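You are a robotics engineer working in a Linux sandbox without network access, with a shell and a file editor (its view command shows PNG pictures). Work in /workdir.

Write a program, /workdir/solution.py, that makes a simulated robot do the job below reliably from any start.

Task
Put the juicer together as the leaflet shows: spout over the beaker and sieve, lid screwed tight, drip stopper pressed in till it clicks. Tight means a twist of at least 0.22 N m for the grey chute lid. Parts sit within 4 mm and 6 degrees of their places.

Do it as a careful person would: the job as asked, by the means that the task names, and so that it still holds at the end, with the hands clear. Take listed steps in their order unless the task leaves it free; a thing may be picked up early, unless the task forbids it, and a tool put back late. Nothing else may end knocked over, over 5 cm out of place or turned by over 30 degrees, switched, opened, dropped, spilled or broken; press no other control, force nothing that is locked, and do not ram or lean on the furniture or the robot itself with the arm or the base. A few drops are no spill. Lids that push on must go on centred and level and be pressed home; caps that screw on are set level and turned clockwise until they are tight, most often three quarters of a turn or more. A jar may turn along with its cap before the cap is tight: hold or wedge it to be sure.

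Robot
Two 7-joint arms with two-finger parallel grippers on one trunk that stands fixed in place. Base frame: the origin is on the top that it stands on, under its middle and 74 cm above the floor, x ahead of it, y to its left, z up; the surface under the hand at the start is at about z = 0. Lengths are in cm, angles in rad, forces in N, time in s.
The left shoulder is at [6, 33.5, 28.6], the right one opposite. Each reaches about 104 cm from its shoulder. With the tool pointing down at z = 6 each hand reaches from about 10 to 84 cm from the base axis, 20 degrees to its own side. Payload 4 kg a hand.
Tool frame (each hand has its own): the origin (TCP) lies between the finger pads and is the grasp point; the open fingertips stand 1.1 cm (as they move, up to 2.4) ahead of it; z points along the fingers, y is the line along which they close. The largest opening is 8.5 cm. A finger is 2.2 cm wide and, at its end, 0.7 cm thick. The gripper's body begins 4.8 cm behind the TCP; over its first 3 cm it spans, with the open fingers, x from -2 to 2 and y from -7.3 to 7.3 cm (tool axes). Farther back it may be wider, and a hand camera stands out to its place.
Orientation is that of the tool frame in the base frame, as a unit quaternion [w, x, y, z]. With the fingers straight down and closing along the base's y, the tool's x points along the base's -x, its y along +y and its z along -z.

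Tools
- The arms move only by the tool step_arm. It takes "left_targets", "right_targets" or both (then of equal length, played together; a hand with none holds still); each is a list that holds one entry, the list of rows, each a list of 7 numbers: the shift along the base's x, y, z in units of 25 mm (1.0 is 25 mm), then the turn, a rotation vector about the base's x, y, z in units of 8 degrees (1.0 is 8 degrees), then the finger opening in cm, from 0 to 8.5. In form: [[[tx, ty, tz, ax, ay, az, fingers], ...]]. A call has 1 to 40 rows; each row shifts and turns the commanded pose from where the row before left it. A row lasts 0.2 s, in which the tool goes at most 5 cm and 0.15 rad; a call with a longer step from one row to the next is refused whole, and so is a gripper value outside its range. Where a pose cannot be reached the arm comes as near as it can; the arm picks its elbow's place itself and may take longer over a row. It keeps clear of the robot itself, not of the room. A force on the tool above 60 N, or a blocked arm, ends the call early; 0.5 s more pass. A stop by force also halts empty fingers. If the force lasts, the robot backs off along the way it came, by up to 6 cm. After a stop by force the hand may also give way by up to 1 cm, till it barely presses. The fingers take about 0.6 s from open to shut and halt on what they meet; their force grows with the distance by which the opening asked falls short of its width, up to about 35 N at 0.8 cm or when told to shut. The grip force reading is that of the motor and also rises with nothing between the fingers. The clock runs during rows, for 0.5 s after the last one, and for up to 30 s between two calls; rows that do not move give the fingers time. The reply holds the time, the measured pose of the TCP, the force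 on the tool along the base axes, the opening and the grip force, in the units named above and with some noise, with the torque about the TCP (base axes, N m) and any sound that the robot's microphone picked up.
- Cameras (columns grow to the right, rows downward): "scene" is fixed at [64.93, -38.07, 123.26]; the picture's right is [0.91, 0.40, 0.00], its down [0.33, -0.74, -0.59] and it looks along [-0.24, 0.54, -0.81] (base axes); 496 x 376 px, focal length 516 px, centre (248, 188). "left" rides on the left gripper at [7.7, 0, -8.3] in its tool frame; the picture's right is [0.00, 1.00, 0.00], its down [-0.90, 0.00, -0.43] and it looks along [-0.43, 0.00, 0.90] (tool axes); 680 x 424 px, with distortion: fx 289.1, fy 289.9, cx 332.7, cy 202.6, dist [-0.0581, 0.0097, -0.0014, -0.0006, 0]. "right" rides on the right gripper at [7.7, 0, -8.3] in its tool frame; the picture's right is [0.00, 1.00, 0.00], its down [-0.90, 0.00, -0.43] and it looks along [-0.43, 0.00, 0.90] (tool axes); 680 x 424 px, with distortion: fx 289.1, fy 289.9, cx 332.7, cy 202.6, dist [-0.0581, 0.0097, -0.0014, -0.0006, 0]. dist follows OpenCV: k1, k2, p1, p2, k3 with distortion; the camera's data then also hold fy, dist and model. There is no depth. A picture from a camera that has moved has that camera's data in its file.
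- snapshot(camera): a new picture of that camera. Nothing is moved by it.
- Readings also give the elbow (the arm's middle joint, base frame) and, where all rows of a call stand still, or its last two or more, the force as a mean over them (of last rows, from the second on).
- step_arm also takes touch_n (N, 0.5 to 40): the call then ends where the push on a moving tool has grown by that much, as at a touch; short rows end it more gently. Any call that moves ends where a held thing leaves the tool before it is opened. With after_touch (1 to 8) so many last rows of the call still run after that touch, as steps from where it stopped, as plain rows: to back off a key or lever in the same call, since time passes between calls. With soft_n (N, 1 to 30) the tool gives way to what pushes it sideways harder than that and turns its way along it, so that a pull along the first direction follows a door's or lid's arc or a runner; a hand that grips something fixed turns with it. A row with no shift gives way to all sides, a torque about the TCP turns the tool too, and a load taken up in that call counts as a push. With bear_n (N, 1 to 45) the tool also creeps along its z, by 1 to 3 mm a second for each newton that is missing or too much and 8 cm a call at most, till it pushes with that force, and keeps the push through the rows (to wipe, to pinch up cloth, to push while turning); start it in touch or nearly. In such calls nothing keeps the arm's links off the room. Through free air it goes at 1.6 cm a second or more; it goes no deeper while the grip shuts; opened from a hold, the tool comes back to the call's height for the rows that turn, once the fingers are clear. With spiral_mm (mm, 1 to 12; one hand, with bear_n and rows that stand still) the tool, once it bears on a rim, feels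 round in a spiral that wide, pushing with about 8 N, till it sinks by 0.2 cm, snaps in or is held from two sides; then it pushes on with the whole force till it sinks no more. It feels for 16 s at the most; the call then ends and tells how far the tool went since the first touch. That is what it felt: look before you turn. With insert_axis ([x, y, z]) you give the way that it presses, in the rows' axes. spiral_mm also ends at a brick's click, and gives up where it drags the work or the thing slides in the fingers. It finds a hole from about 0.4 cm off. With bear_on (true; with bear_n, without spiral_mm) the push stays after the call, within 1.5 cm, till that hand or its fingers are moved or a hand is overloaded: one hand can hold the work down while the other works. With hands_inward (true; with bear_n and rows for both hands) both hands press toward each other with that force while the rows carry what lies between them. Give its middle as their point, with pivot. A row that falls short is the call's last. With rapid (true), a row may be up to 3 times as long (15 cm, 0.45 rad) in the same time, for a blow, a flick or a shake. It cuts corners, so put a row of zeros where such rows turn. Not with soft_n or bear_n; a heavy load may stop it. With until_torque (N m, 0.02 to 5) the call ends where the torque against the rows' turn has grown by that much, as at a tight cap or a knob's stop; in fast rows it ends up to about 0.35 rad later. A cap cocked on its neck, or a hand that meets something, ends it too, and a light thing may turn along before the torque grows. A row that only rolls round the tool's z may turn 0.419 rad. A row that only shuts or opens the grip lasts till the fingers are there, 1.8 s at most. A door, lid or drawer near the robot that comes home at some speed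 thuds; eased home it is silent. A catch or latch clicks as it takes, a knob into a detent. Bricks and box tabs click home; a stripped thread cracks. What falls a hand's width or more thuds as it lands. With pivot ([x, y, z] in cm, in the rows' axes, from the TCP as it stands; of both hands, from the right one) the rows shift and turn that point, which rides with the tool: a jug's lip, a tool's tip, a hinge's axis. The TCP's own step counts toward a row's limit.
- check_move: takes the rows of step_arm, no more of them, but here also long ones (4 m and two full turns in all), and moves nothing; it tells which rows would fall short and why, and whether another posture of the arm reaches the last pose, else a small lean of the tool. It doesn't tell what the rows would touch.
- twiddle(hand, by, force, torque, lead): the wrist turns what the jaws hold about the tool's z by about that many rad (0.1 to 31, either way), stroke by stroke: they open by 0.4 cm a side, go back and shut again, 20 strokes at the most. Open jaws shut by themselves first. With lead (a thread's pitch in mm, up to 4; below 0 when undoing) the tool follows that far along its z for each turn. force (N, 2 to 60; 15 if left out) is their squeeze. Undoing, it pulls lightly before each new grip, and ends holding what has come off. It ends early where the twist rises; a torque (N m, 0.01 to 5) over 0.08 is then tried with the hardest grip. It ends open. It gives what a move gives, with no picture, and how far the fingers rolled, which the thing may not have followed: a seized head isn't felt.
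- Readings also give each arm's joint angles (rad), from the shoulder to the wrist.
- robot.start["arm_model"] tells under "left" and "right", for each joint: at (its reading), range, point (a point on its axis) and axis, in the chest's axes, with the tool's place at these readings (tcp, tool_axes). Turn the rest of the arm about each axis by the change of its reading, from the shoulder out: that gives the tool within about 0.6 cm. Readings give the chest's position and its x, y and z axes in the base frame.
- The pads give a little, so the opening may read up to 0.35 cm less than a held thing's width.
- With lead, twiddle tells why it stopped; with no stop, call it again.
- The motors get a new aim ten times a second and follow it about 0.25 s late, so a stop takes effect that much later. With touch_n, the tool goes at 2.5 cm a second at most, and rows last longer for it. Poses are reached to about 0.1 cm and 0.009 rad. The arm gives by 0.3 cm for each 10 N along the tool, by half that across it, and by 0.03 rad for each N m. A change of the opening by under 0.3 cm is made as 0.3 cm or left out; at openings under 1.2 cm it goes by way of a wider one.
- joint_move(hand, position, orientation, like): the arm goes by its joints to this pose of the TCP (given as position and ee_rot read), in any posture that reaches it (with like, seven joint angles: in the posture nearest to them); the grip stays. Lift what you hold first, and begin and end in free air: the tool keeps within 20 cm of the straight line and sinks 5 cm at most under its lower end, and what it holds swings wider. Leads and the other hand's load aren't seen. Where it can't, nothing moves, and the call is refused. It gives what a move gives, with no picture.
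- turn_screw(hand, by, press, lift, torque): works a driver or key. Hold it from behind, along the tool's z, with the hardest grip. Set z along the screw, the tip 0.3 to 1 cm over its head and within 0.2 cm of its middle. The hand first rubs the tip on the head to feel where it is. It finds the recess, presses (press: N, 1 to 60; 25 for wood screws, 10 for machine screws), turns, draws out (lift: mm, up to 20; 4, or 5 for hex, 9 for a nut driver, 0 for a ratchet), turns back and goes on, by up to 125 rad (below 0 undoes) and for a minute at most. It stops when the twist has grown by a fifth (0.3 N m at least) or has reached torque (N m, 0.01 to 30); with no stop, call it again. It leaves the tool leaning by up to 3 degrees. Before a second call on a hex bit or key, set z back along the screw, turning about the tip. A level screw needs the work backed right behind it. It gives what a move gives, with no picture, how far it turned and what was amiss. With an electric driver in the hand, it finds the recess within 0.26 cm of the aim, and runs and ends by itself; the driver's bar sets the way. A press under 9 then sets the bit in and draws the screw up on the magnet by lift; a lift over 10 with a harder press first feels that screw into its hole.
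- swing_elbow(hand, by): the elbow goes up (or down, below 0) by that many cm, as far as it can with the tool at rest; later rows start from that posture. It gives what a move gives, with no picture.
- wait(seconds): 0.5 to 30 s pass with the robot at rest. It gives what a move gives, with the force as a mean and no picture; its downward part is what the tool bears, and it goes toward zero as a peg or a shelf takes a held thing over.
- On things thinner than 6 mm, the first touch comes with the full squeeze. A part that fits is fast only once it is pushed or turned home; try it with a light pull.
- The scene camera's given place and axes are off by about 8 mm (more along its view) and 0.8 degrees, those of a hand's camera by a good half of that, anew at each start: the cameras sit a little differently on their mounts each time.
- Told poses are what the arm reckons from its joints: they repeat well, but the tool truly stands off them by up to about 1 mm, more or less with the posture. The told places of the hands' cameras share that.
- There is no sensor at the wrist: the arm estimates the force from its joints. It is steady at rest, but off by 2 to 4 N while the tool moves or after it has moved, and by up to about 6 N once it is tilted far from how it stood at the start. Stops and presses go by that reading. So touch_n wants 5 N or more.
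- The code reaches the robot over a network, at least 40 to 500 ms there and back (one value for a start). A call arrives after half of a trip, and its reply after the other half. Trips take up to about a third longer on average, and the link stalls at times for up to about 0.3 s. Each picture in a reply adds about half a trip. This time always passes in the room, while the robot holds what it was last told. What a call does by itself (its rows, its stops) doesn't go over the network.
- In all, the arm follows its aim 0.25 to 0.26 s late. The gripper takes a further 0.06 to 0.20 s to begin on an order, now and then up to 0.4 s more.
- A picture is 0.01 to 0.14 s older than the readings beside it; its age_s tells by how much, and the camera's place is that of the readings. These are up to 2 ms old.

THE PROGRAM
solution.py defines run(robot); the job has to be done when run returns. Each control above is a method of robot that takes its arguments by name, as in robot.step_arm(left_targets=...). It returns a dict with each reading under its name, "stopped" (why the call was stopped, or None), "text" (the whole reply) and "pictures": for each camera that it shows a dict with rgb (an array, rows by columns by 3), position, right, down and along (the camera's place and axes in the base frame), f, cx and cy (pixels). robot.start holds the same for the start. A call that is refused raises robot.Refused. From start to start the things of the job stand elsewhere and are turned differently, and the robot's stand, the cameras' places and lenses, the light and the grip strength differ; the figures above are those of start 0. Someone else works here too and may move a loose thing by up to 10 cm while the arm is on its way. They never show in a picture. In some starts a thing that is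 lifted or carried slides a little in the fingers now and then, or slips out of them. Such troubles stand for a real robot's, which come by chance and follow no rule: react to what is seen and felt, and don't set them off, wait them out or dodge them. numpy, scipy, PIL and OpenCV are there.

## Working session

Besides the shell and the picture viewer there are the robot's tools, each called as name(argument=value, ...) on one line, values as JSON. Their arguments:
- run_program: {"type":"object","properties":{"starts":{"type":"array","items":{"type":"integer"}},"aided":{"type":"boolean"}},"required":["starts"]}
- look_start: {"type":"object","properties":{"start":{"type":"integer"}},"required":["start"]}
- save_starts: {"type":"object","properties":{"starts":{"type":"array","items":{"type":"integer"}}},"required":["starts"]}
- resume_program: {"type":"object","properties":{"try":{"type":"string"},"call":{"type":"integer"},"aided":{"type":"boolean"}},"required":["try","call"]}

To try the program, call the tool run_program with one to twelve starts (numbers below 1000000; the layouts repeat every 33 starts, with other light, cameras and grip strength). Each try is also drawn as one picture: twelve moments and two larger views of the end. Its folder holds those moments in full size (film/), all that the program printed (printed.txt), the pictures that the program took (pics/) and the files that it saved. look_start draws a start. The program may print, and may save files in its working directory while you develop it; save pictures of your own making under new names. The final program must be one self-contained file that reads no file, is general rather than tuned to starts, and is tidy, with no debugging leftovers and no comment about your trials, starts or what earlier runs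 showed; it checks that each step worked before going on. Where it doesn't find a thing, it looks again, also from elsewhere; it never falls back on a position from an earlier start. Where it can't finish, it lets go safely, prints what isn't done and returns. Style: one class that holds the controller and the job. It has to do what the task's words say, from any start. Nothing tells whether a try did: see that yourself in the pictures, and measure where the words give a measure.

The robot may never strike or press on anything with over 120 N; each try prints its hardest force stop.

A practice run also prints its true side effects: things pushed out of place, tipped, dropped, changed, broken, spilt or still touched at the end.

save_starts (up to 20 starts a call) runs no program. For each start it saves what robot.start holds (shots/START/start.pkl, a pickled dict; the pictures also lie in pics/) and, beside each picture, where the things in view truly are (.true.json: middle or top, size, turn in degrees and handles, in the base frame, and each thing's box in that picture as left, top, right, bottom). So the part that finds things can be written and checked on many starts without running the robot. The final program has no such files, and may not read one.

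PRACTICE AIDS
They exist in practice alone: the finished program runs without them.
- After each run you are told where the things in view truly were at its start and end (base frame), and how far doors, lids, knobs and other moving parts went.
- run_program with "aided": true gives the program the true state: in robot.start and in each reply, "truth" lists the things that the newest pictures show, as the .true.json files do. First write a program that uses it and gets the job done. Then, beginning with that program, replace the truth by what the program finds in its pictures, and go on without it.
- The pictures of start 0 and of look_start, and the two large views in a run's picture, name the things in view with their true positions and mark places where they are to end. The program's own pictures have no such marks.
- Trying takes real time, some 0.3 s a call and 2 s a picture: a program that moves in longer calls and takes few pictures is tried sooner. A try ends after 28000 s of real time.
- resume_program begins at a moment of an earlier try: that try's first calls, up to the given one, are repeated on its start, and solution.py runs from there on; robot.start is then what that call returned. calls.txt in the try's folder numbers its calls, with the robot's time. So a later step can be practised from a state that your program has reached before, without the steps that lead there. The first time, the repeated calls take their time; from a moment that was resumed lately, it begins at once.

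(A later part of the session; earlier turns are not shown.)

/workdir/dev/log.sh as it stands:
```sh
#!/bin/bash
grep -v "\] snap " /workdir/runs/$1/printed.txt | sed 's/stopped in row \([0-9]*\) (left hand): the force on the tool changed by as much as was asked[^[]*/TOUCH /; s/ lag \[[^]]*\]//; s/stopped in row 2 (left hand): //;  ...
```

```bash
cd /workdir; for r in runs/016_*; do dev/log.sh $(basename $r) 260 | grep -B4 -A5 "SETBACK basket"; done; grep -h SETBACK runs/01[1-6]*/printed.txt; dev/log.sh 016_start103 200 | sed -n 120,215p | grep -v "^   fit\|^   off"
```

```text
SETBACK seal does not go in
SETBACK seal does not go in
SETBACK auger does not go in
SETBACK bowl is no longer where it was
SETBACK seal slipped out of the fingers
SETBACK seal is no longer where it was
SETBACK stopper does not go home
SETBACK lid is no longer where it was
SETBACK bowl is no longer where it was
SETBACK sieve is no longer where it was
stopper plan 0.05 2.05 lean 0 yaws -135 135
  [95] 168s l  [40.98, 39.55, 15.83] yaw -135.1 tilt 0.3 F [1.1, -1.1, 1.1] Mz -0.07 g 3.29 0.0 j4 2.02 j7 -0.63  
  [97] 170s l  [41.0, 39.41, 7.04] yaw -135.1 tilt 0.2 F [0.8, 0.6, -0.2] Mz 0.08 g 3.29 0.1 j4 2.13 j7 -0.66  
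  [99] 173s l {'touch_n': 8} [41.23, 39.54, 4.83] yaw -135.1 tilt 0.1 F [0.7, 0.3, -0.4] Mz 0.17 g 3.29 0.0 j4 2.14 j7 -0.66  
  [100] 174s l  [41.23, 39.54, 4.86] yaw -135.1 tilt 0.0 F [1.2, -1.2, -0.8] Mz 0.18 g 1.57 41.6 j4 2.14 j7 -0.66  
   grip stopper [-0.05  0.03  0.01] [-0.  -0.3 -0. ] 0.83 true [0. 0. 0.] tilt 0 err [0.04 0.   0.05]
  [102] 176s l  [41.18, 39.55, 7.84] yaw -135.1 tilt 0.0 F [0.1, 0.2, -1.9] Mz 0.11 g 1.57 41.9 j4 2.12 j7 -0.65  
  [103] 180s l  [23.65, 26.35, 18.82] yaw 135.1 tilt 0.5 F [1.9, 0.7, -0.1] Mz 0.03 g 1.61 42.0 j4 2.40 j7 0.54  
   grip stopper [-0.02  0.07 -0.  ] [ 0. -0. -0.] 0.69 | [-0.02  0.08  0.  ] p-0.0 0.69 | [ 0.03  0.08 -0.05] p-0.7 0.70 true [ 0.03  0.06 -0.04] tilt 0 err [-0.04 -0.01  0.01]
  [105] 183s l {'touch_n': 7} [23.67, 26.2, 17.27] yaw 133.9 tilt 0.6 F [1.5, -1.6, 3.2] Mz -0.05 g 1.65 41.9 j4 2.43 j7 0.52 TOUCH 
   short 0.24
   grip stopper [0.03 0.04 0.  ] [-0.  0. -0.] 0.71 | [ 0.05 -0.04 -0.05] p0.0 0.78 | [-0.   -0.04 -0.02] p3.1 0.78 true [-0.02  0.05  0.01] tilt 1 err [ 0.05 -0.07  0.06]
  [107] 186s l  [23.65, 26.34, 17.25] yaw 133.9 tilt 0.0 F [-0.9, 0.9, 0.6] Mz -0.12 g 2.45 0.1 j4 2.43 j7 0.51  
  [108] 187s l  [23.64, 26.3, 21.22] yaw 133.9 tilt 0.4 F [-1.9, 2.0, -0.5] Mz -0.09 g 2.45 0.1 j4 2.34 j7 0.57  
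  [109] 189s l  [23.53, 26.46, 20.27] yaw 134.0 tilt 0.1 F [-0.1, 0.1, -1.0] Mz -0.07 g 0.0 31.2 j4 2.36 j7 0.56  
  [110] 191s l {'touch_n': 6} [23.55, 26.49, 17.99] yaw 134.0 tilt 0.1 F [0.7, -1.6, 2.8] Mz -0.04 g 0.0 32.4 j4 2.42 j7 0.54  
  [111] 193s l {'bear_n': 25} [23.61, 26.43, 17.52] yaw 133.9 tilt 0.0 F [-1.7, -0.5, 26.3] Mz 0.02 g 0.0 31.0 j4 2.42 j7 0.52  
   pressed -0.75
  [112] 195s l {'bear_n': 35} [23.71, 26.35, 17.46] yaw 133.9 tilt 0.1 F [-2.6, -0.8, 35.3] Mz 0.0 g 0.0 31.8 j4 2.42 j7 0.52  
   pressed -0.81
  [113] 198s l {'bear_n': 45} [23.74, 26.31, 17.42] yaw 133.8 tilt 0.1 F [-4.1, 0.5, 44.4] Mz 0.0 g 0.0 31.9 j4 2.42 j7 0.51  
   pressed -0.85
SETBACK stopper does not go home
  [114] 200s l  [23.7, 26.33, 17.74] yaw 133.9 tilt 0.0 F [-0.4, 2.7, -0.3] Mz -0.03 g 3.29 0.0 j4 2.42 j7 0.52  
  [115] 201s l  [23.51, 26.47, 23.9] yaw 134.0 tilt 0.2 F [0.0, 0.2, -0.8] Mz -0.14 g 3.29 0.0 j4 2.27 j7 0.60  
stopper plan 0.66 2.05 lean 0 yaws 119 135
  [116] 203s l  [23.57, 26.28, 28.26] yaw 118.7 tilt 0.1 F [2.2, -0.9, -1.3] Mz -0.04 g 3.29 0.1 j4 2.15 j7 0.85  
  [118] 205s l  [23.58, 26.32, 19.5] yaw 119.3 tilt 0.3 F [-0.1, 0.2, -1.4] Mz -0.08 g 3.29 0.1 j4 2.38 j7 0.79  
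  [120] 208s l {'touch_n': 8} [23.61, 26.4, 17.16] yaw 119.2 tilt 0.9 F [0.2, 0.2, 1.2] Mz 0.07 g 3.29 0.1 j4 2.44 j7 0.77  
  [121] 209s l  [23.62, 26.4, 17.18] yaw 119.2 tilt 0.9 F [0.0, 0.1, 1.1] Mz 0.06 g 1.68 41.9 j4 2.44 j7 0.77  
   grip stopper [-0.01  0.02  0.02] [-0.1  0.  -0. ] 0.82 true [0. 0. 0.] tilt 1 err [0.03 0.01 0.04]
  [123] 211s l  [23.63, 26.38, 20.28] yaw 119.3 tilt 0.9 F [0.2, 2.1, -1.4] Mz -0.18 g 1.68 41.8 j4 2.37 j7 0.80  
  [124] 213s l  [23.56, 26.45, 18.71] yaw 134.5 tilt 0.4 F [1.4, 1.6, 0.3] Mz -0.18 g 1.68 42.0 j4 2.40 j7 0.52  
   grip stopper [ 0.05 -0.04  0.02] [-0.1 -0.1  0. ] 0.74 | [-0.   -0.04  0.09] p-0.1 0.73 | [ 0.03 -0.05  0.06] p-0.7 0.74 true [-0.05 -0.03  0.03] tilt 1 err [ 0.11 -0.05  0.05]
  [126] 216s l {'touch_n': 7} [23.62, 26.21, 16.7] yaw 135.4 tilt 1.2 F [1.5, -2.9, 3.8] Mz -0.06 g 1.68 41.6 j4 2.45 j7 0.46  
   short -0.29
   grip stopper [-0.01 -0.04 -0.01] [-0.1  0.1 -0. ] 0.75 | [-0.01 -0.04 -0.01] p0.1 0.75 | [-0.11 -0.03  0.08] p4.9 0.78 true [-0.08 -0.06  0.02] tilt 1 err [ 0.06 -0.05  0.07]
  [128] 218s l  [23.6, 26.2, 16.73] yaw 135.4 tilt 1.2 F [0.8, 1.6, 0.0] Mz -0.1 g 2.52 0.1 j4 2.45 j7 0.46  
  [129] 220s l  [23.56, 26.37, 20.52] yaw 135.4 tilt 0.9 F [1.0, 1.1, 0.1] Mz -0.11 g 2.52 0.0 j4 2.36 j7 0.51  
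  [130] 222s l  [23.51, 26.45, 20.3] yaw 135.4 tilt 1.2 F [0.2, -0.2, 0.3] Mz -0.12 g 0.0 32.2 j4 2.37 j7 0.53  
  [131] 224s l {'touch_n': 6} [23.48, 26.49, 17.97] yaw 135.4 tilt 1.2 F [0.0, 0.9, 1.2] Mz -0.08 g 0.0 32.1 j4 2.43 j7 0.50  
  [132] 226s l {'bear_n': 25} [23.63, 26.44, 17.56] yaw 135.4 tilt 1.2 F [-3.9, 0.8, 23.4] Mz -0.04 g 0.0 32.3 j4 2.44 j7 0.49  
   pressed -0.71
  [133] 228s l {'bear_n': 35} [23.58, 26.35, 17.43] yaw 135.3 tilt 1.4 F [-5.5, 0.0, 34.3] Mz -0.04 g 0.0 32.0 j4 2.44 j7 0.48  ['heard: snap']
   pressed -0.84
  [134] 230s l  [23.54, 26.44, 23.3] yaw 135.4 tilt 1.3 F [-1.0, 0.8, -1.2] Mz -0.05 g 0.0 31.6 j4 2.30 j7 0.55  
   RESULT stopper [ 0.05  0.04 -0.  ] 0.7 135.4 0.83
   true stopper [23.6, 26.5, 14.6] yaw 28.0 tilt 0 [13.4, 15.8]
seal plan 0.0 11.75 lean -4 yaws -165 -165
  [136] 234s l  [41.17, 33.59, 14.83] yaw -164.9 tilt 4.1 F [0.7, -0.1, -1.3] Mz -0.14 g 5.21 0.0 j4 1.99 j7 -0.28  
  [138] 236s l  [41.11, 33.42, 5.55] yaw -164.9 tilt 4.1 F [-0.5, 1.4, 0.4] Mz 0.12 g 5.21 0.1 j4 2.09 j7 -0.31  
  [140] 238s l {'touch_n': 8} [41.25, 33.55, 3.88] yaw -165.1 tilt 4.3 F [0.3, -0.3, 1.4] Mz 0.13 g 5.21 0.0 j4 2.09 j7 -0.32  
  [141] 240s l  [41.28, 33.53, 3.92] yaw -165.1 tilt 4.1 F [2.2, -1.7, -0.1] Mz 0.1 g 3.36 2.3 j4 2.09 j7 -0.32  
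   grip seal [-0.04  0.03  0.06] [ 0.  -0.2 -0. ] 0.78 true [0. 0. 0.] tilt 0 err [ 0.08 -0.04 -0.02]
  [143] 242s l  [41.22, 33.5, 6.93] yaw -165.1 tilt 4.1 F [-0.1, -0.5, 0.1] Mz 0.04 g 3.36 1.4 j4 2.07 j7 -0.31  
  [144] 245s l  [23.76, 35.12, 19.48] yaw -165.4 tilt 3.8 F [0.4, 0.8, -0.6] Mz -0.01 g 3.36 1.6 j4 2.36 j7 -0.10  
   grip seal [ 0.02 -0.    0.04] [ 0.1 -0.3 -0. ] 0.82 | [-0.03  0.    0.1 ] p-0.5 0.84 | [-0.06  0.    0.16] p-1.4 0.87 true [0.11 0.02 0.05] tilt 0 err [-0.02 -0.04  0.01]
  [146] 248s l {'touch_n': 7} [23.88, 35.19, 16.77] yaw -165.4 tilt 3.8 F [0.8, 0.3, -0.3] Mz 0.1 g 3.46 6.0 j4 2.42 j7 -0.10  
  [147] 250s l  [23.88, 35.2, 16.74] yaw -165.4 tilt 3.8 F [0.8, 0.0, -0.3] Mz 0.07 g 3.46 39.0 j4 2.42 j7 -0.10  
  [148] 252s l {'touch_n': 7} [23.84, 35.12, 15.97] yaw -165.1 tilt 3.8 F [-0.2, 0.0, -0.5] Mz -0.03 g 3.46 39.0 j4 2.44 j7 -0.12 TOUCH 
   short 0.82
  [149] 261s l {'bear_n': 25, 'spiral_mm': 3} [23.72, 35.1, 15.07] yaw -165.3 tilt 3.3 F [-0.9, -0.3, 1.4] Mz 0.0 g 3.46 39.3 j4 2.47 j7 -0.12 it sank and bears again, or is held from two sides ['the 
   short -0.08
   grip seal [ 0.04  0.01 -0.05] [-0.1 -0.3  0. ] 0.79 | [ 0.09  0.01 -0.13] p-0.2 0.80 | [ 0.08  0.01 -0.11] p-0.6 0.80 true [ 0.    0.08 -0.05] tilt 0 err [ 0.09  0.04 -0.02]
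  [151] 264s l  [23.72, 35.1, 15.06] yaw -165.3 tilt 3.3 F [-1.3, 0.0, 1.6] Mz -0.01 g 4.27 0.1 j4 2.47 j7 -0.12  
  [152] 266s l  [23.69, 35.13, 22.1] yaw -165.3 tilt 3.3 F [-0.8, 1.4, 0.2] Mz -0.03 g 4.27 0.0 j4 2.31 j7 -0.10  
   RESULT seal [ 0.03  0.03 -0.  ] 0.3 -165.1 0.96
   true seal [23.5, 35.0, 12.8] yaw 90.0 tilt 0 [12.1, 13.4]
wiper plan 0.0 5.67 lean 0 yaws -120 180
  [154] 270s l  [36.95, 68.2, 19.41] yaw -120.3 tilt 0.1 F [-0.2, 0.2, 0.2] Mz -0.19 g 2.2 0.0 j4 1.61 j7 -0.06  
  [156] 272s l  [37.1, 68.29, 10.41] yaw -119.7 tilt 0.3 F [1.4, 0.3, -0.9] Mz -0.1 g 2.2 0.1 j4 1.72 j7 -0.03  
  [158] 275s l {'touch_n': 8} [37.14, 68.35, 8.59] yaw -120.2 tilt 0.2 F [1.1, 0.1, 0.2] Mz 0.06 g 2.2 0.1 j4 1.74 j7 -0.01  
  [159] 276s l  [37.15, 68.36, 8.6] yaw -120.2 tilt 0.4 F [1.0, 0.1, 0.2] Mz 0.07 g 0.53 39.3 j4 1.74 j7 -0.01  
   grip wiper [-0.   -0.   -0.01] [0.4 0.  2.5] 0.80 true [0. 0. 0.] tilt 0 err [0.14 0.07 0.2 ]
  [161] 278s l  [37.12, 68.32, 11.56] yaw -120.2 tilt 0.4 F [0.6, -0.2, -1.0] Mz -0.02 g 0.53 39.8 j4 1.72 j7 -0.03  
  [162] 283s l  [23.64, 30.48, 25.41] yaw -177.7 tilt 0.5 F [0.5, 0.7, 0.2] Mz 0.01 g 0.53 40.0 j4 2.25 j7 -0.09  
   grip wiper [ 0.    0.01 -0.01] [0.2 0.  0.4] 0.79 | [-0.02  0.02 -0.02] p0.0 0.79 | [-0.01  0.02 -0.02] p0.0 0.79 true [ 0.07  0.12 -0.12] tilt 0 err [0.1  0.03 0.1 ]
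  [164] 289s l {'touch_n': 7} [23.77, 30.5, 19.78] yaw -177.3 tilt 0.5 F [0.9, 0.0, 1.4] Mz 0.16 g 0.53 39.5 j4 2.40 j7 -0.12 TOUCH 
```

```bash
cd /workdir; grep -c "left the tool" runs/*/printed.txt | grep -v ":0"; for r in $(grep -l "left the tool" runs/*/printed.txt | grep -v 016_); do grep -B3 -A4 "left the tool" $r | cut -c1-260; done; dev/log.sh 016_start103 200 | sed -n 215,330p | grep -v "^   fit\|^   off\|^   grip"
```

```text
runs/010_start21/printed.txt:1
runs/016_start101/printed.txt:1
  [204] 213s l  [29.73, -2.29, 12.46] yaw 134.9 tilt 0.5 F [1.7, -3.1, -1.0] Mz -0.2 g 0.52 39.2 j4 1.87 j7 0.23  
  [205] snap left
   fit basket [-0.022  0.008 -0.004] [-0.15 -0.14 -0.  ] [0.7] -> [32.57  0.47  3.84]
  [206] 215s l  [32.2, 7.85, 18.63] yaw 145.8 tilt 0.7 F [0.9, -2.7, -1.7] Mz -0.06 g 0.0 33.1 j4 1.98 j7 0.17 stopped in row 6 (left hand): the held thing left the tool; the commanded pose is now the  
  [207] snap left
   fit basket [-0.012 -0.03   0.   ] [0.04 0.04 0.  ] [0.16] -> [34.46 11.09  9.99]
   fit bowl [0. 0. 0.] [0. 0. 0.] [0.] -> [23.78 35.11 11.77]
   off [-10.669  24.022   9.459] [ 0.06  0.08 32.51]
  [164] 289s l {'touch_n': 7} [23.77, 30.5, 19.78] yaw -177.3 tilt 0.5 F [0.9, 0.0, 1.4] Mz 0.16 g 0.53 39.5 j4 2.40 j7 -0.12 TOUCH 
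   short 0.15
  [166] 292s l  [23.77, 30.5, 19.77] yaw -177.3 tilt 0.5 F [1.1, 0.1, 0.7] Mz 0.16 g 1.4 0.1 j4 2.40 j7 -0.12  
  [167] 293s l  [23.68, 30.55, 26.73] yaw -177.1 tilt 0.6 F [-0.2, -0.9, -2.1] Mz 0.06 g 1.4 0.1 j4 2.22 j7 -0.10  
   RESULT wiper [0.08 0.07 0.11] 0.3 -179.9 0.79
   true wiper [23.6, 35.1, 15.1] yaw 30.0 tilt 0 [12.1, 18.1]
basket plan 0.0 7.3 lean 0 yaws 135 180
  [169] 298s l  [29.69, -2.38, 20.5] yaw 135.0 tilt 0.2 F [0.9, 0.9, -2.9] Mz -0.02 g 2.2 0.0 j4 1.71 j7 -0.43  
  [171] 300s l  [29.82, -2.28, 11.48] yaw 135.0 tilt 0.2 F [1.0, -0.1, 0.8] Mz 0.06 g 2.2 0.2 j4 1.85 j7 -0.51  
  [173] 303s l {'touch_n': 8} [29.84, -2.35, 9.62] yaw 135.0 tilt 0.1 F [1.3, -2.0, -0.7] Mz -0.11 g 2.2 0.0 j4 1.87 j7 -0.52  
  [174] 304s l  [29.84, -2.34, 9.59] yaw 135.0 tilt 0.3 F [1.0, -1.7, 0.2] Mz -0.11 g 0.53 39.3 j4 1.87 j7 -0.53  
  [176] 306s l  [29.86, -2.4, 12.68] yaw 135.0 tilt 0.3 F [0.2, 0.3, -1.3] Mz -0.02 g 0.53 39.8 j4 1.83 j7 -0.49  
  [177] 311s l  [23.54, 31.14, 27.53] yaw -179.7 tilt 0.8 F [0.2, -0.9, -1.1] Mz -0.12 g 0.53 39.7 j4 2.20 j7 -0.02  
  [179] 318s l {'touch_n': 7} [23.6, 31.07, 20.71] yaw -179.2 tilt 0.4 F [0.2, 2.5, 1.0] Mz -0.07 g 0.53 40.0 j4 2.38 j7 -0.06 TOUCH 
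   short 0.04
  [181] 320s l  [23.62, 31.07, 20.7] yaw -179.2 tilt 0.4 F [0.5, 2.7, 0.3] Mz -0.07 g 1.4 0.1 j4 2.38 j7 -0.06  
  [182] 322s l  [23.52, 31.11, 27.73] yaw -179.2 tilt 0.6 F [-0.3, -0.5, -0.3] Mz 0.0 g 1.4 0.0 j4 2.19 j7 -0.04  
   RESULT basket [0.01 0.07 0.11] 0.8 179.7 0.84
   true basket [23.5, 35.1, 15.6] yaw 135.0 tilt 0 [12.1, 19.1]
auger plan 0.0 0.53 lean 0 yaws 150 -165
  [184] 326s l  [32.51, 10.41, 18.45] yaw 149.9 tilt 0.0 F [0.5, -0.3, -0.6] Mz 0.11 g 3.18 0.2 j4 1.99 j7 -0.36  
  [186] 328s l  [32.66, 10.49, 10.27] yaw 150.0 tilt 0.0 F [0.6, -0.5, -1.2] Mz 0.02 g 3.18 0.0 j4 2.11 j7 -0.47  
  [188] 330s l {'touch_n': 8} [32.63, 10.47, 7.62] yaw 150.0 tilt 0.0 F [-0.4, 1.2, -0.6] Mz 0.06 g 3.18 0.0 j4 2.14 j7 -0.51  
  [189] 332s l  [32.64, 10.46, 7.63] yaw 150.0 tilt 0.1 F [0.1, 0.9, -0.5] Mz 0.08 g 1.57 41.3 j4 2.14 j7 -0.51  
  [191] 334s l  [32.6, 10.46, 10.64] yaw 150.0 tilt 0.1 F [1.3, -0.6, -1.3] Mz -0.05 g 1.57 41.6 j4 2.11 j7 -0.46  
  [192] 338s l  [23.53, 35.1, 23.03] yaw -165.2 tilt 0.3 F [0.0, -0.8, -2.5] Mz 0.07 g 1.57 41.9 j4 2.32 j7 -0.10  
  [194] 342s l {'touch_n': 7} [23.64, 35.13, 20.12] yaw -165.2 tilt 0.3 F [0.9, 1.7, 0.4] Mz 0.09 g 1.57 42.2 j4 2.39 j7 -0.09 TOUCH 
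   short 0.16
  [196] 344s l  [23.64, 35.13, 20.12] yaw -165.2 tilt 0.3 F [1.1, 2.0, 0.4] Mz 0.08 g 2.34 0.1 j4 2.39 j7 -0.09  
  [197] 346s l  [23.64, 35.2, 27.12] yaw -165.2 tilt 0.4 F [-0.9, 1.4, -0.1] Mz -0.02 g 2.34 0.0 j4 2.21 j7 -0.08  
   RESULT auger [0.03 0.03 0.21] 0.7 -165.1 0.88
   true auger [23.5, 35.1, 16.3] yaw 135.0 tilt 0 [13.4, 19.2]
lid plan 0.0 0.0 lean 0 yaws -105 -165
  [199] 351s l  [20.84, 57.69, 20.03] yaw -105.0 tilt 0.3 F [0.1, 0.2, -1.2] Mz -0.01 g 6.26 0.0 j4 2.15 j7 -0.22  
  [201] 353s l  [20.71, 57.85, 12.13] yaw -105.0 tilt 0.3 F [1.4, 1.2, -0.1] Mz 0.13 g 6.26 0.0 j4 2.28 j7 -0.07  
SETBACK lid is no longer where it was
  [203] 354s l  [20.74, 57.86, 12.18] yaw -105.1 tilt 0.3 F [1.1, 1.6, 0.2] Mz 0.12 g 6.26 0.1 j4 2.29 j7 -0.07  
  [204] 356s l  [20.78, 57.94, 20.13] yaw -105.1 tilt 0.2 F [0.5, 0.3, -0.4] Mz 0.0 g 6.26 0.0 j4 2.15 j7 -0.21  
  [205] 359s l  [21.55, 57.89, 25.44] yaw -179.8 tilt 15.7 F [-0.2, 0.0, -1.1] Mz 0.0 g 6.26 0.2 j4 2.14 j7 1.39  
   FOUND {'name': 'grey chute lid', 'centre': [22.7, 55.4, 4.9], 'size': [11.7, 11.7, 8.0], 'yaw': 89.0, 'tilt': 0, 'foot_top_z': [0.9, 8.9]}
lid plan 0.0 0.0 lean 0 yaws -121 -165
  [207] 363s l  [22.75, 55.33, 19.99] yaw -121.1 tilt 0.1 F [-0.2, 0.7, 1.6] Mz 0.17 g 6.26 0.0 j4 2.17 j7 -0.07  
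  [209] 365s l  [22.74, 55.56, 12.06] yaw -121.2 tilt 0.1 F [-1.0, 0.1, 0.7] Mz 0.0 g 6.26 0.0 j4 2.30 j7 0.02  
  [211] 368s l {'touch_n': 8} [22.72, 55.53, 9.02] yaw -120.7 tilt 0.1 F [0.9, -0.7, 0.6] Mz -0.02 g 6.26 0.0 j4 2.35 j7 0.05  
  [212] 370s l  [22.73, 55.55, 9.07] yaw -120.7 tilt 0.3 F [0.1, 2.4, 0.4] Mz -0.04 g 4.58 42.4 j4 2.35 j7 0.05  
  [214] 372s l  [22.73, 55.5, 12.14] yaw -120.8 tilt 0.3 F [0.4, 0.5, -2.3] Mz -0.02 g 4.58 41.6 j4 2.31 j7 0.01  
  [215] 376s l  [23.56, 35.05, 26.99] yaw -164.7 tilt 0.1 F [0.2, 0.8, -2.5] Mz 0.13 g 4.58 41.5 j4 2.21 j7 -0.03  
  [217] 380s l {'touch_n': 7} [23.55, 35.09, 24.69] yaw -165.1 tilt 0.4 F [1.0, 1.1, 0.7] Mz 0.06 g 4.58 41.8 j4 2.27 j7 -0.04 TOUCH 
   short 0.53
  [219] 383s l  [23.55, 35.09, 24.68] yaw -165.1 tilt 0.4 F [1.0, 1.2, 0.2] Mz 0.05 g 5.42 0.1 j4 2.27 j7 -0.04  
  [220] 416s ltwiddle {'by': 12, 'force': 30, 'torque': 0.32, 'lead': 4} [23.55, 34.97, 24.25] yaw 74.1 tilt 0.6 F [1.0, -1.8, 1.0] Mz 0.0 g 6.83 0.1 j4 2.31 j7 1.64 the twist at the wrist rose to the
  [221] 417s l  [23.53, 34.96, 31.27] yaw 74.1 tilt 0.7 F [1.4, -0.6, -0.7] Mz -0.09 g 6.83 0.0 j4 2.11 j7 1.60  
   RESULT lid [ 0.   -0.02  0.08] 0.2 -165.3 0.83
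   true lid [23.5, 35.0, 20.1] yaw 46.0 tilt 0 [16.1, 24.1]
hopper plan 0.0 0.01 lean 0 yaws -135 180
  [223] 424s l  [36.86, 55.56, 17.67] yaw -135.0 tilt 0.1 F [0.0, 0.1, 1.3] Mz 0.11 g 1.99 0.1 j4 1.94 j7 0.27  
  [225] 426s l  [36.86, 55.42, 8.62] yaw -135.1 tilt 0.3 F [0.8, -0.5, 0.5] Mz 0.1 g 1.99 0.0 j4 2.05 j7 0.44  
  [227] 428s l {'touch_n': 8} [36.96, 55.49, 6.86] yaw -135.1 tilt 0.4 F [0.2, 1.7, 0.7] Mz -0.07 g 1.99 0.0 j4 2.06 j7 0.49  
  [228] 430s l  [36.98, 55.5, 6.89] yaw -135.1 tilt 0.4 F [0.4, 1.8, 1.0] Mz -0.08 g 0.45 39.1 j4 2.06 j7 0.49  
  [230] 432s l  [36.98, 55.49, 9.9] yaw -135.1 tilt 0.4 F [0.6, 1.5, -0.1] Mz 0.06 g 0.45 38.6 j4 2.04 j7 0.42  
  [231] 436s l  [23.57, 30.98, 30.81] yaw -179.1 tilt 0.7 F [0.2, 0.0, -0.1] Mz 0.13 g 0.45 38.8 j4 2.12 j7 -0.39  
  [233] 440s l {'touch_n': 7} [23.69, 30.94, 28.83] yaw -179.1 tilt 0.7 F [0.6, -0.1, 1.0] Mz -0.06 g 0.49 38.6 j4 2.17 j7 -0.39 TOUCH 
   short 0.11
  [235] 442s l  [23.67, 30.95, 28.83] yaw -179.1 tilt 0.7 F [0.6, 0.4, 0.6] Mz -0.08 g 1.4 0.1 j4 2.17 j7 -0.39  
  [236] 444s l  [23.69, 30.99, 35.85] yaw -179.1 tilt 0.7 F [2.0, 1.2, -0.4] Mz -0.11 g 1.4 0.1 j4 1.96 j7 -0.39  
   RESULT hopper [-0.05 -0.03  0.1 ] 0.7 -14.7 0.86
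   true hopper [23.6, 35.1, 25.0] yaw 45.0 tilt 0 [22.9, 27.1]
pusher plan 0.0 0.84 lean 0 yaws -105 -150
  [238] 449s l  [21.45, 69.55, 21.23] yaw -105.0 tilt 0.4 F [0.7, 1.1, -0.4] Mz -0.15 g 4.41 0.0 j4 1.83 j7 0.36  
  [240] 452s l  [21.59, 69.48, 13.12] yaw -105.0 tilt 0.2 F [1.3, 0.5, 0.7] Mz 0.15 g 4.41 0.0 j4 1.96 j7 0.50  
  [242] 454s l {'touch_n': 8} [21.63, 69.57, 10.2] yaw -105.1 tilt 0.3 F [1.3, 0.6, -0.4] Mz -0.17 g 4.41 0.1 j4 1.99 j7 0.54  
  [243] 456s l  [21.64, 69.57, 10.23] yaw -105.1 tilt 0.3 F [1.4, 0.6, -0.2] Mz -0.16 g 2.76 41.9 j4 1.99 j7 0.54  
  [245] 458s l  [21.56, 69.59, 13.18] yaw -105.1 tilt 0.3 F [-0.3, 0.2, -0.8] Mz 0.13 g 2.76 41.8 j4 1.96 j7 0.50  
  [246] 463s l  [23.64, 35.04, 34.56] yaw -150.0 tilt 0.8 F [-0.2, -0.3, -0.1] Mz -0.01 g 2.73 41.9 j4 2.00 j7 -0.74  
```

```bash
cd /workdir; for r in 009_start21 010_start21 011_start0 012_start0; do echo == $r; dev/log.sh $r 170 | awk '/^seal/{p=1} /^wiper/{p=0} p' | grep "\] [0-9]*s\|short\|true seal" | head -14; done; for r in runs/016_*; do echo == $r; dev/log.sh $(basename $r) 230 | awk '/^seal/{p=1} /^wiper/{p=0} p' | grep "touch_n': 7\|bear\|short\|true seal\|pressed" | cut -c1-150; done
```

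```text
== 009_start21
== 010_start21
  [152] 159s l  [40.99, 33.58, 14.5] yaw -164.8 tilt 0.3 F [0.9, -1.4, -2.1] Mz 0.02 g 5.2 0.0 j4 2.09 j7 0.35  
  [154] 160s l  [40.9, 33.41, 5.4] yaw -164.9 tilt 0.3 F [-0.8, -1.9, -0.2] Mz 0.07 g 5.2 0.1 j4 2.19 j7 0.57  
  [156] 162s l {'touch_n': 8} [41.1, 33.55, 3.61] yaw -165.4 tilt 0.2 F [-0.1, -3.6, -0.8] Mz -0.01 g 5.2 0.1 j4 2.19 j7 0.64  
  [157] 164s l  [41.08, 33.53, 3.63] yaw -165.4 tilt 0.4 F [-0.7, -4.0, 3.5] Mz -0.06 g 2.24 37.9 j4 2.20 j7 0.64  
  [159] 165s l  [41.07, 33.65, 6.63] yaw -165.5 tilt 0.4 F [-1.3, -3.1, -0.3] Mz -0.06 g 2.24 37.7 j4 2.18 j7 0.55  
  [161] 168s l  [23.86, 35.0, 19.69] yaw -166.8 tilt 0.5 F [0.1, -2.3, -0.2] Mz 0.0 g 2.24 37.4 j4 2.42 j7 -0.59  
  [163] 169s l  [23.87, 35.0, 19.69] yaw -166.8 tilt 0.6 F [0.1, -2.1, -0.9] Mz 0.03 g 2.24 38.3 j4 2.42 j7 -0.59  
  [165] 170s l  [23.94, 35.05, 19.78] yaw -167.3 tilt 0.3 F [-0.4, -2.7, -0.2] Mz 0.03 g 2.24 37.5 j4 2.42 j7 -0.59  
  [167] 171s l  [23.85, 35.12, 19.68] yaw -167.3 tilt 0.4 F [0.0, -3.1, -0.4] Mz 0.0 g 2.24 37.4 j4 2.42 j7 -0.59  
  [169] 172s l  [23.84, 35.03, 19.76] yaw -166.8 tilt 0.6 F [0.9, -3.7, -0.3] Mz -0.03 g 2.24 38.0 j4 2.42 j7 -0.61  
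  [170] 176s l {'touch_n': 7} [23.88, 35.04, 15.71] yaw -166.8 tilt 0.6 F [-0.5, -1.4, -0.1] Mz 0.14 g 3.48 40.8 j4 2.52 j7 -0.46 TOUCH 
   short -0.08
  [172] 177s l  [23.88, 35.04, 15.71] yaw -166.8 tilt 0.5 F [-0.4, -1.4, -0.2] Mz 0.15 g 4.28 0.0 j4 2.52 j7 -0.46  
  [173] 179s l  [23.83, 35.06, 22.71] yaw -166.8 tilt 0.6 F [0.4, -4.1, -0.4] Mz -0.14 g 4.28 0.1 j4 2.34 j7 -0.64  
== 011_start0
  [115] 164s l  [41.12, 33.48, 14.88] yaw -165.1 tilt 3.4 F [-0.5, -2.0, -0.3] Mz 0.1 g 5.25 0.0 j4 1.99 j7 -0.49  
  [117] 165s l  [40.92, 33.53, 5.45] yaw -165.2 tilt 3.0 F [-0.8, -0.4, 0.5] Mz 0.16 g 5.25 0.1 j4 2.11 j7 -0.60  
  [119] 167s l {'touch_n': 8} [41.16, 33.51, 3.9] yaw -164.7 tilt 3.0 F [-2.0, -1.6, 0.4] Mz 0.17 g 5.25 0.0 j4 2.11 j7 -0.63  
  [120] 168s l  [41.17, 33.48, 3.93] yaw -164.7 tilt 3.0 F [-1.9, -2.2, -0.4] Mz 0.17 g 3.25 3.5 j4 2.10 j7 -0.63  
  [122] 169s l  [41.15, 33.47, 6.91] yaw -164.7 tilt 2.9 F [-0.8, -1.0, -1.7] Mz 0.23 g 3.25 2.8 j4 2.09 j7 -0.59  
  [123] 172s l  [23.65, 35.11, 19.23] yaw -164.7 tilt 3.0 F [-0.5, -0.9, -0.1] Mz 0.2 g 3.25 3.5 j4 2.37 j7 -0.02  
  [125] 176s l {'touch_n': 7} [23.82, 35.21, 15.82] yaw -164.6 tilt 2.4 F [-1.3, -0.9, -3.7] Mz 0.17 g 3.46 5.9 j4 2.45 j7 -0.11 TOUCH 
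   short 0.65
  [126] 180s l {'bear_n': 10, 'spiral_mm': 3} [23.78, 35.16, 14.74] yaw -165.1 tilt 2.3 F [-1.3, -1.7, -2.4] Mz 0.19 g 3.46 4.8 j4 2.47 j7 -0.15 it sank and bears again, 
   short -0.43
  [128] 182s l  [23.45, 35.08, 18.11] yaw -165.0 tilt 6.7 F [-2.4, -2.1, -3.7] Mz -0.08 g 3.46 5.3 j4 2.51 j7 0.05  
  [130] 184s l {'touch_n': 7} [23.69, 35.04, 16.87] yaw -164.2 tilt 7.1 F [-3.4, -1.7, -3.7] Mz -0.03 g 3.46 4.2 j4 2.53 j7 0.80  
   short 2.95
  [131] 197s l {'bear_n': 10, 'spiral_mm': 3} [23.77, 35.1, 16.72] yaw -164.2 tilt 7.1 F [-1.1, -1.2, -2.9] Mz 0.07 g 3.46 4.6 j4 2.53 j7 0.80  
== 012_start0
== runs/016_start101
  [130] 199s l {'touch_n': 7} [23.86, 35.11, 17.94] yaw -164.9 tilt 3.2 F [-1.0, -0.2, -0.3] Mz -0.04 g 3.4 0.1 j4 2.39 j7 -0.01 stopped in row 6 (lef
   true seal [23.9, 35.0, 13.6] yaw 90.0 tilt 15 [12.3, 14.8]
== runs/016_start102
  [131] 189s l {'touch_n': 7} [23.81, 35.09, 16.65] yaw -165.5 tilt 3.2 F [-1.2, -2.3, -0.4] Mz 0.05 g 3.48 5.8 j4 2.42 j7 -0.07  
  [133] 192s l {'touch_n': 7} [23.73, 35.11, 15.96] yaw -165.5 tilt 3.2 F [-0.7, -1.9, 2.9] Mz 0.0 g 3.48 33.6 j4 2.44 j7 -0.09 TOUCH 
   short 0.86
  [134] 196s l {'bear_n': 25, 'spiral_mm': 3} [23.63, 35.09, 15.05] yaw -165.1 tilt 3.8 F [-1.1, -0.8, 2.8] Mz 0.01 g 3.48 32.4 j4 2.45 j7 -0.14 it sa
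   short -0.05
   true seal [23.5, 35.1, 12.8] yaw 90.0 tilt 0 [12.1, 13.4]
== runs/016_start103
  [146] 248s l {'touch_n': 7} [23.88, 35.19, 16.77] yaw -165.4 tilt 3.8 F [0.8, 0.3, -0.3] Mz 0.1 g 3.46 6.0 j4 2.42 j7 -0.10  
  [148] 252s l {'touch_n': 7} [23.84, 35.12, 15.97] yaw -165.1 tilt 3.8 F [-0.2, 0.0, -0.5] Mz -0.03 g 3.46 39.0 j4 2.44 j7 -0.12 TOUCH 
   short 0.82
  [149] 261s l {'bear_n': 25, 'spiral_mm': 3} [23.72, 35.1, 15.07] yaw -165.3 tilt 3.3 F [-0.9, -0.3, 1.4] Mz 0.0 g 3.46 39.3 j4 2.47 j7 -0.12 it sank
   short -0.08
   true seal [23.5, 35.0, 12.8] yaw 90.0 tilt 0 [12.1, 13.4]
== runs/016_start104
  [130] 200s l {'touch_n': 7} [23.71, 35.08, 16.71] yaw -165.1 tilt 3.4 F [-0.8, 0.7, -0.9] Mz 0.05 g 3.48 8.1 j4 2.42 j7 -0.06  
  [132] 203s l {'touch_n': 7} [23.74, 35.13, 16.07] yaw -165.1 tilt 3.4 F [-0.3, -1.3, 0.5] Mz -0.03 g 3.48 31.7 j4 2.43 j7 -0.09 TOUCH 
   short 0.98
  [133] 208s l {'bear_n': 25, 'spiral_mm': 3} [23.47, 35.09, 15.06] yaw -164.7 tilt 3.9 F [-0.8, -0.5, 1.1] Mz 0.04 g 3.48 32.1 j4 2.45 j7 -0.14 it sa
   short -0.03
   true seal [23.5, 35.1, 12.8] yaw 90.0 tilt 0 [12.1, 13.4]
== runs/016_start105
  [122] 203s l {'touch_n': 7} [23.81, 35.25, 16.67] yaw -165.1 tilt 3.7 F [0.9, -1.9, 1.0] Mz -0.07 g 3.46 6.3 j4 2.42 j7 -0.09  
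  [124] 206s l {'touch_n': 7} [23.77, 35.24, 16.04] yaw -164.9 tilt 3.7 F [1.9, -2.7, 0.9] Mz 0.02 g 3.46 38.5 j4 2.43 j7 -0.10 TOUCH 
   short 0.94
  [125] 223s l {'bear_n': 25, 'spiral_mm': 3} [23.93, 34.94, 15.45] yaw -166.2 tilt 6.6 F [1.5, 8.5, 5.5] Mz -0.05 g 3.46 38.5 j4 2.41 j7 -0.18  ['the
   short 0.37
  [131] 233s l {'bear_n': 25} [23.66, 35.05, 15.87] yaw -166.3 tilt 6.4 F [-2.9, -3.2, 25.7] Mz 0.02 g 2.38 1.8 j4 2.41 j7 -0.15  
   pressed 0.08
   true seal [23.6, 34.9, 12.8] yaw 88.0 tilt 2 [12.1, 13.5]
== runs/016_start106
  [122] 214s l {'touch_n': 7} [23.83, 35.17, 16.92] yaw -164.9 tilt 3.2 F [-0.3, -1.4, -1.2] Mz 0.0 g 3.48 6.4 j4 2.41 j7 -0.07  
  [124] 217s l {'touch_n': 7} [23.89, 35.18, 16.23] yaw -164.9 tilt 3.2 F [-0.5, -0.4, 1.4] Mz 0.02 g 3.48 38.4 j4 2.43 j7 -0.09 TOUCH 
   short 1.02
  [125] 229s l {'bear_n': 25, 'spiral_mm': 3} [23.75, 34.96, 15.17] yaw -165.4 tilt 4.6 F [-1.1, -0.8, 1.3] Mz -0.07 g 3.48 38.1 j4 2.44 j7 -0.19 it s
   short -0.04
   true seal [23.6, 34.9, 12.8] yaw 89.0 tilt 0 [12.1, 13.4]
== runs/016_start107
  [131] 217s l {'touch_n': 7} [23.7, 35.07, 16.81] yaw -164.2 tilt 3.6 F [0.3, 0.2, 0.7] Mz 0.2 g 3.48 10.1 j4 2.42 j7 -0.09  
  [133] 220s l {'touch_n': 7} [23.75, 35.11, 16.06] yaw -164.2 tilt 3.6 F [0.1, 0.5, 1.3] Mz 0.22 g 3.48 39.3 j4 2.43 j7 -0.11 TOUCH 
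   short 0.89
  [134] 225s l {'bear_n': 25, 'spiral_mm': 3} [23.59, 35.09, 15.14] yaw -164.2 tilt 3.6 F [-0.3, -0.4, 1.6] Mz 0.19 g 3.48 39.1 j4 2.45 j7 -0.14 it sa
   short -0.03
   true seal [23.5, 35.1, 12.8] yaw 91.0 tilt 0 [12.1, 13.4]
== runs/016_start108
  [123] 209s l {'touch_n': 7} [23.68, 35.07, 16.79] yaw -165.2 tilt 3.2 F [0.2, 0.5, 0.1] Mz -0.02 g 3.47 5.2 j4 2.42 j7 -0.07  
  [125] 212s l {'touch_n': 7} [23.75, 35.14, 16.08] yaw -165.1 tilt 3.6 F [-0.3, 0.7, 1.0] Mz 0.15 g 3.47 29.8 j4 2.43 j7 -0.12 TOUCH 
   short 0.96
  [126] 220s l {'bear_n': 25, 'spiral_mm': 3} [23.57, 35.05, 15.04] yaw -164.6 tilt 3.6 F [-1.1, -0.7, 1.5] Mz 0.02 g 3.47 29.7 j4 2.46 j7 -0.16 it sa
   short -0.08
   true seal [23.6, 35.0, 12.8] yaw 90.0 tilt 0 [12.1, 13.4]
```

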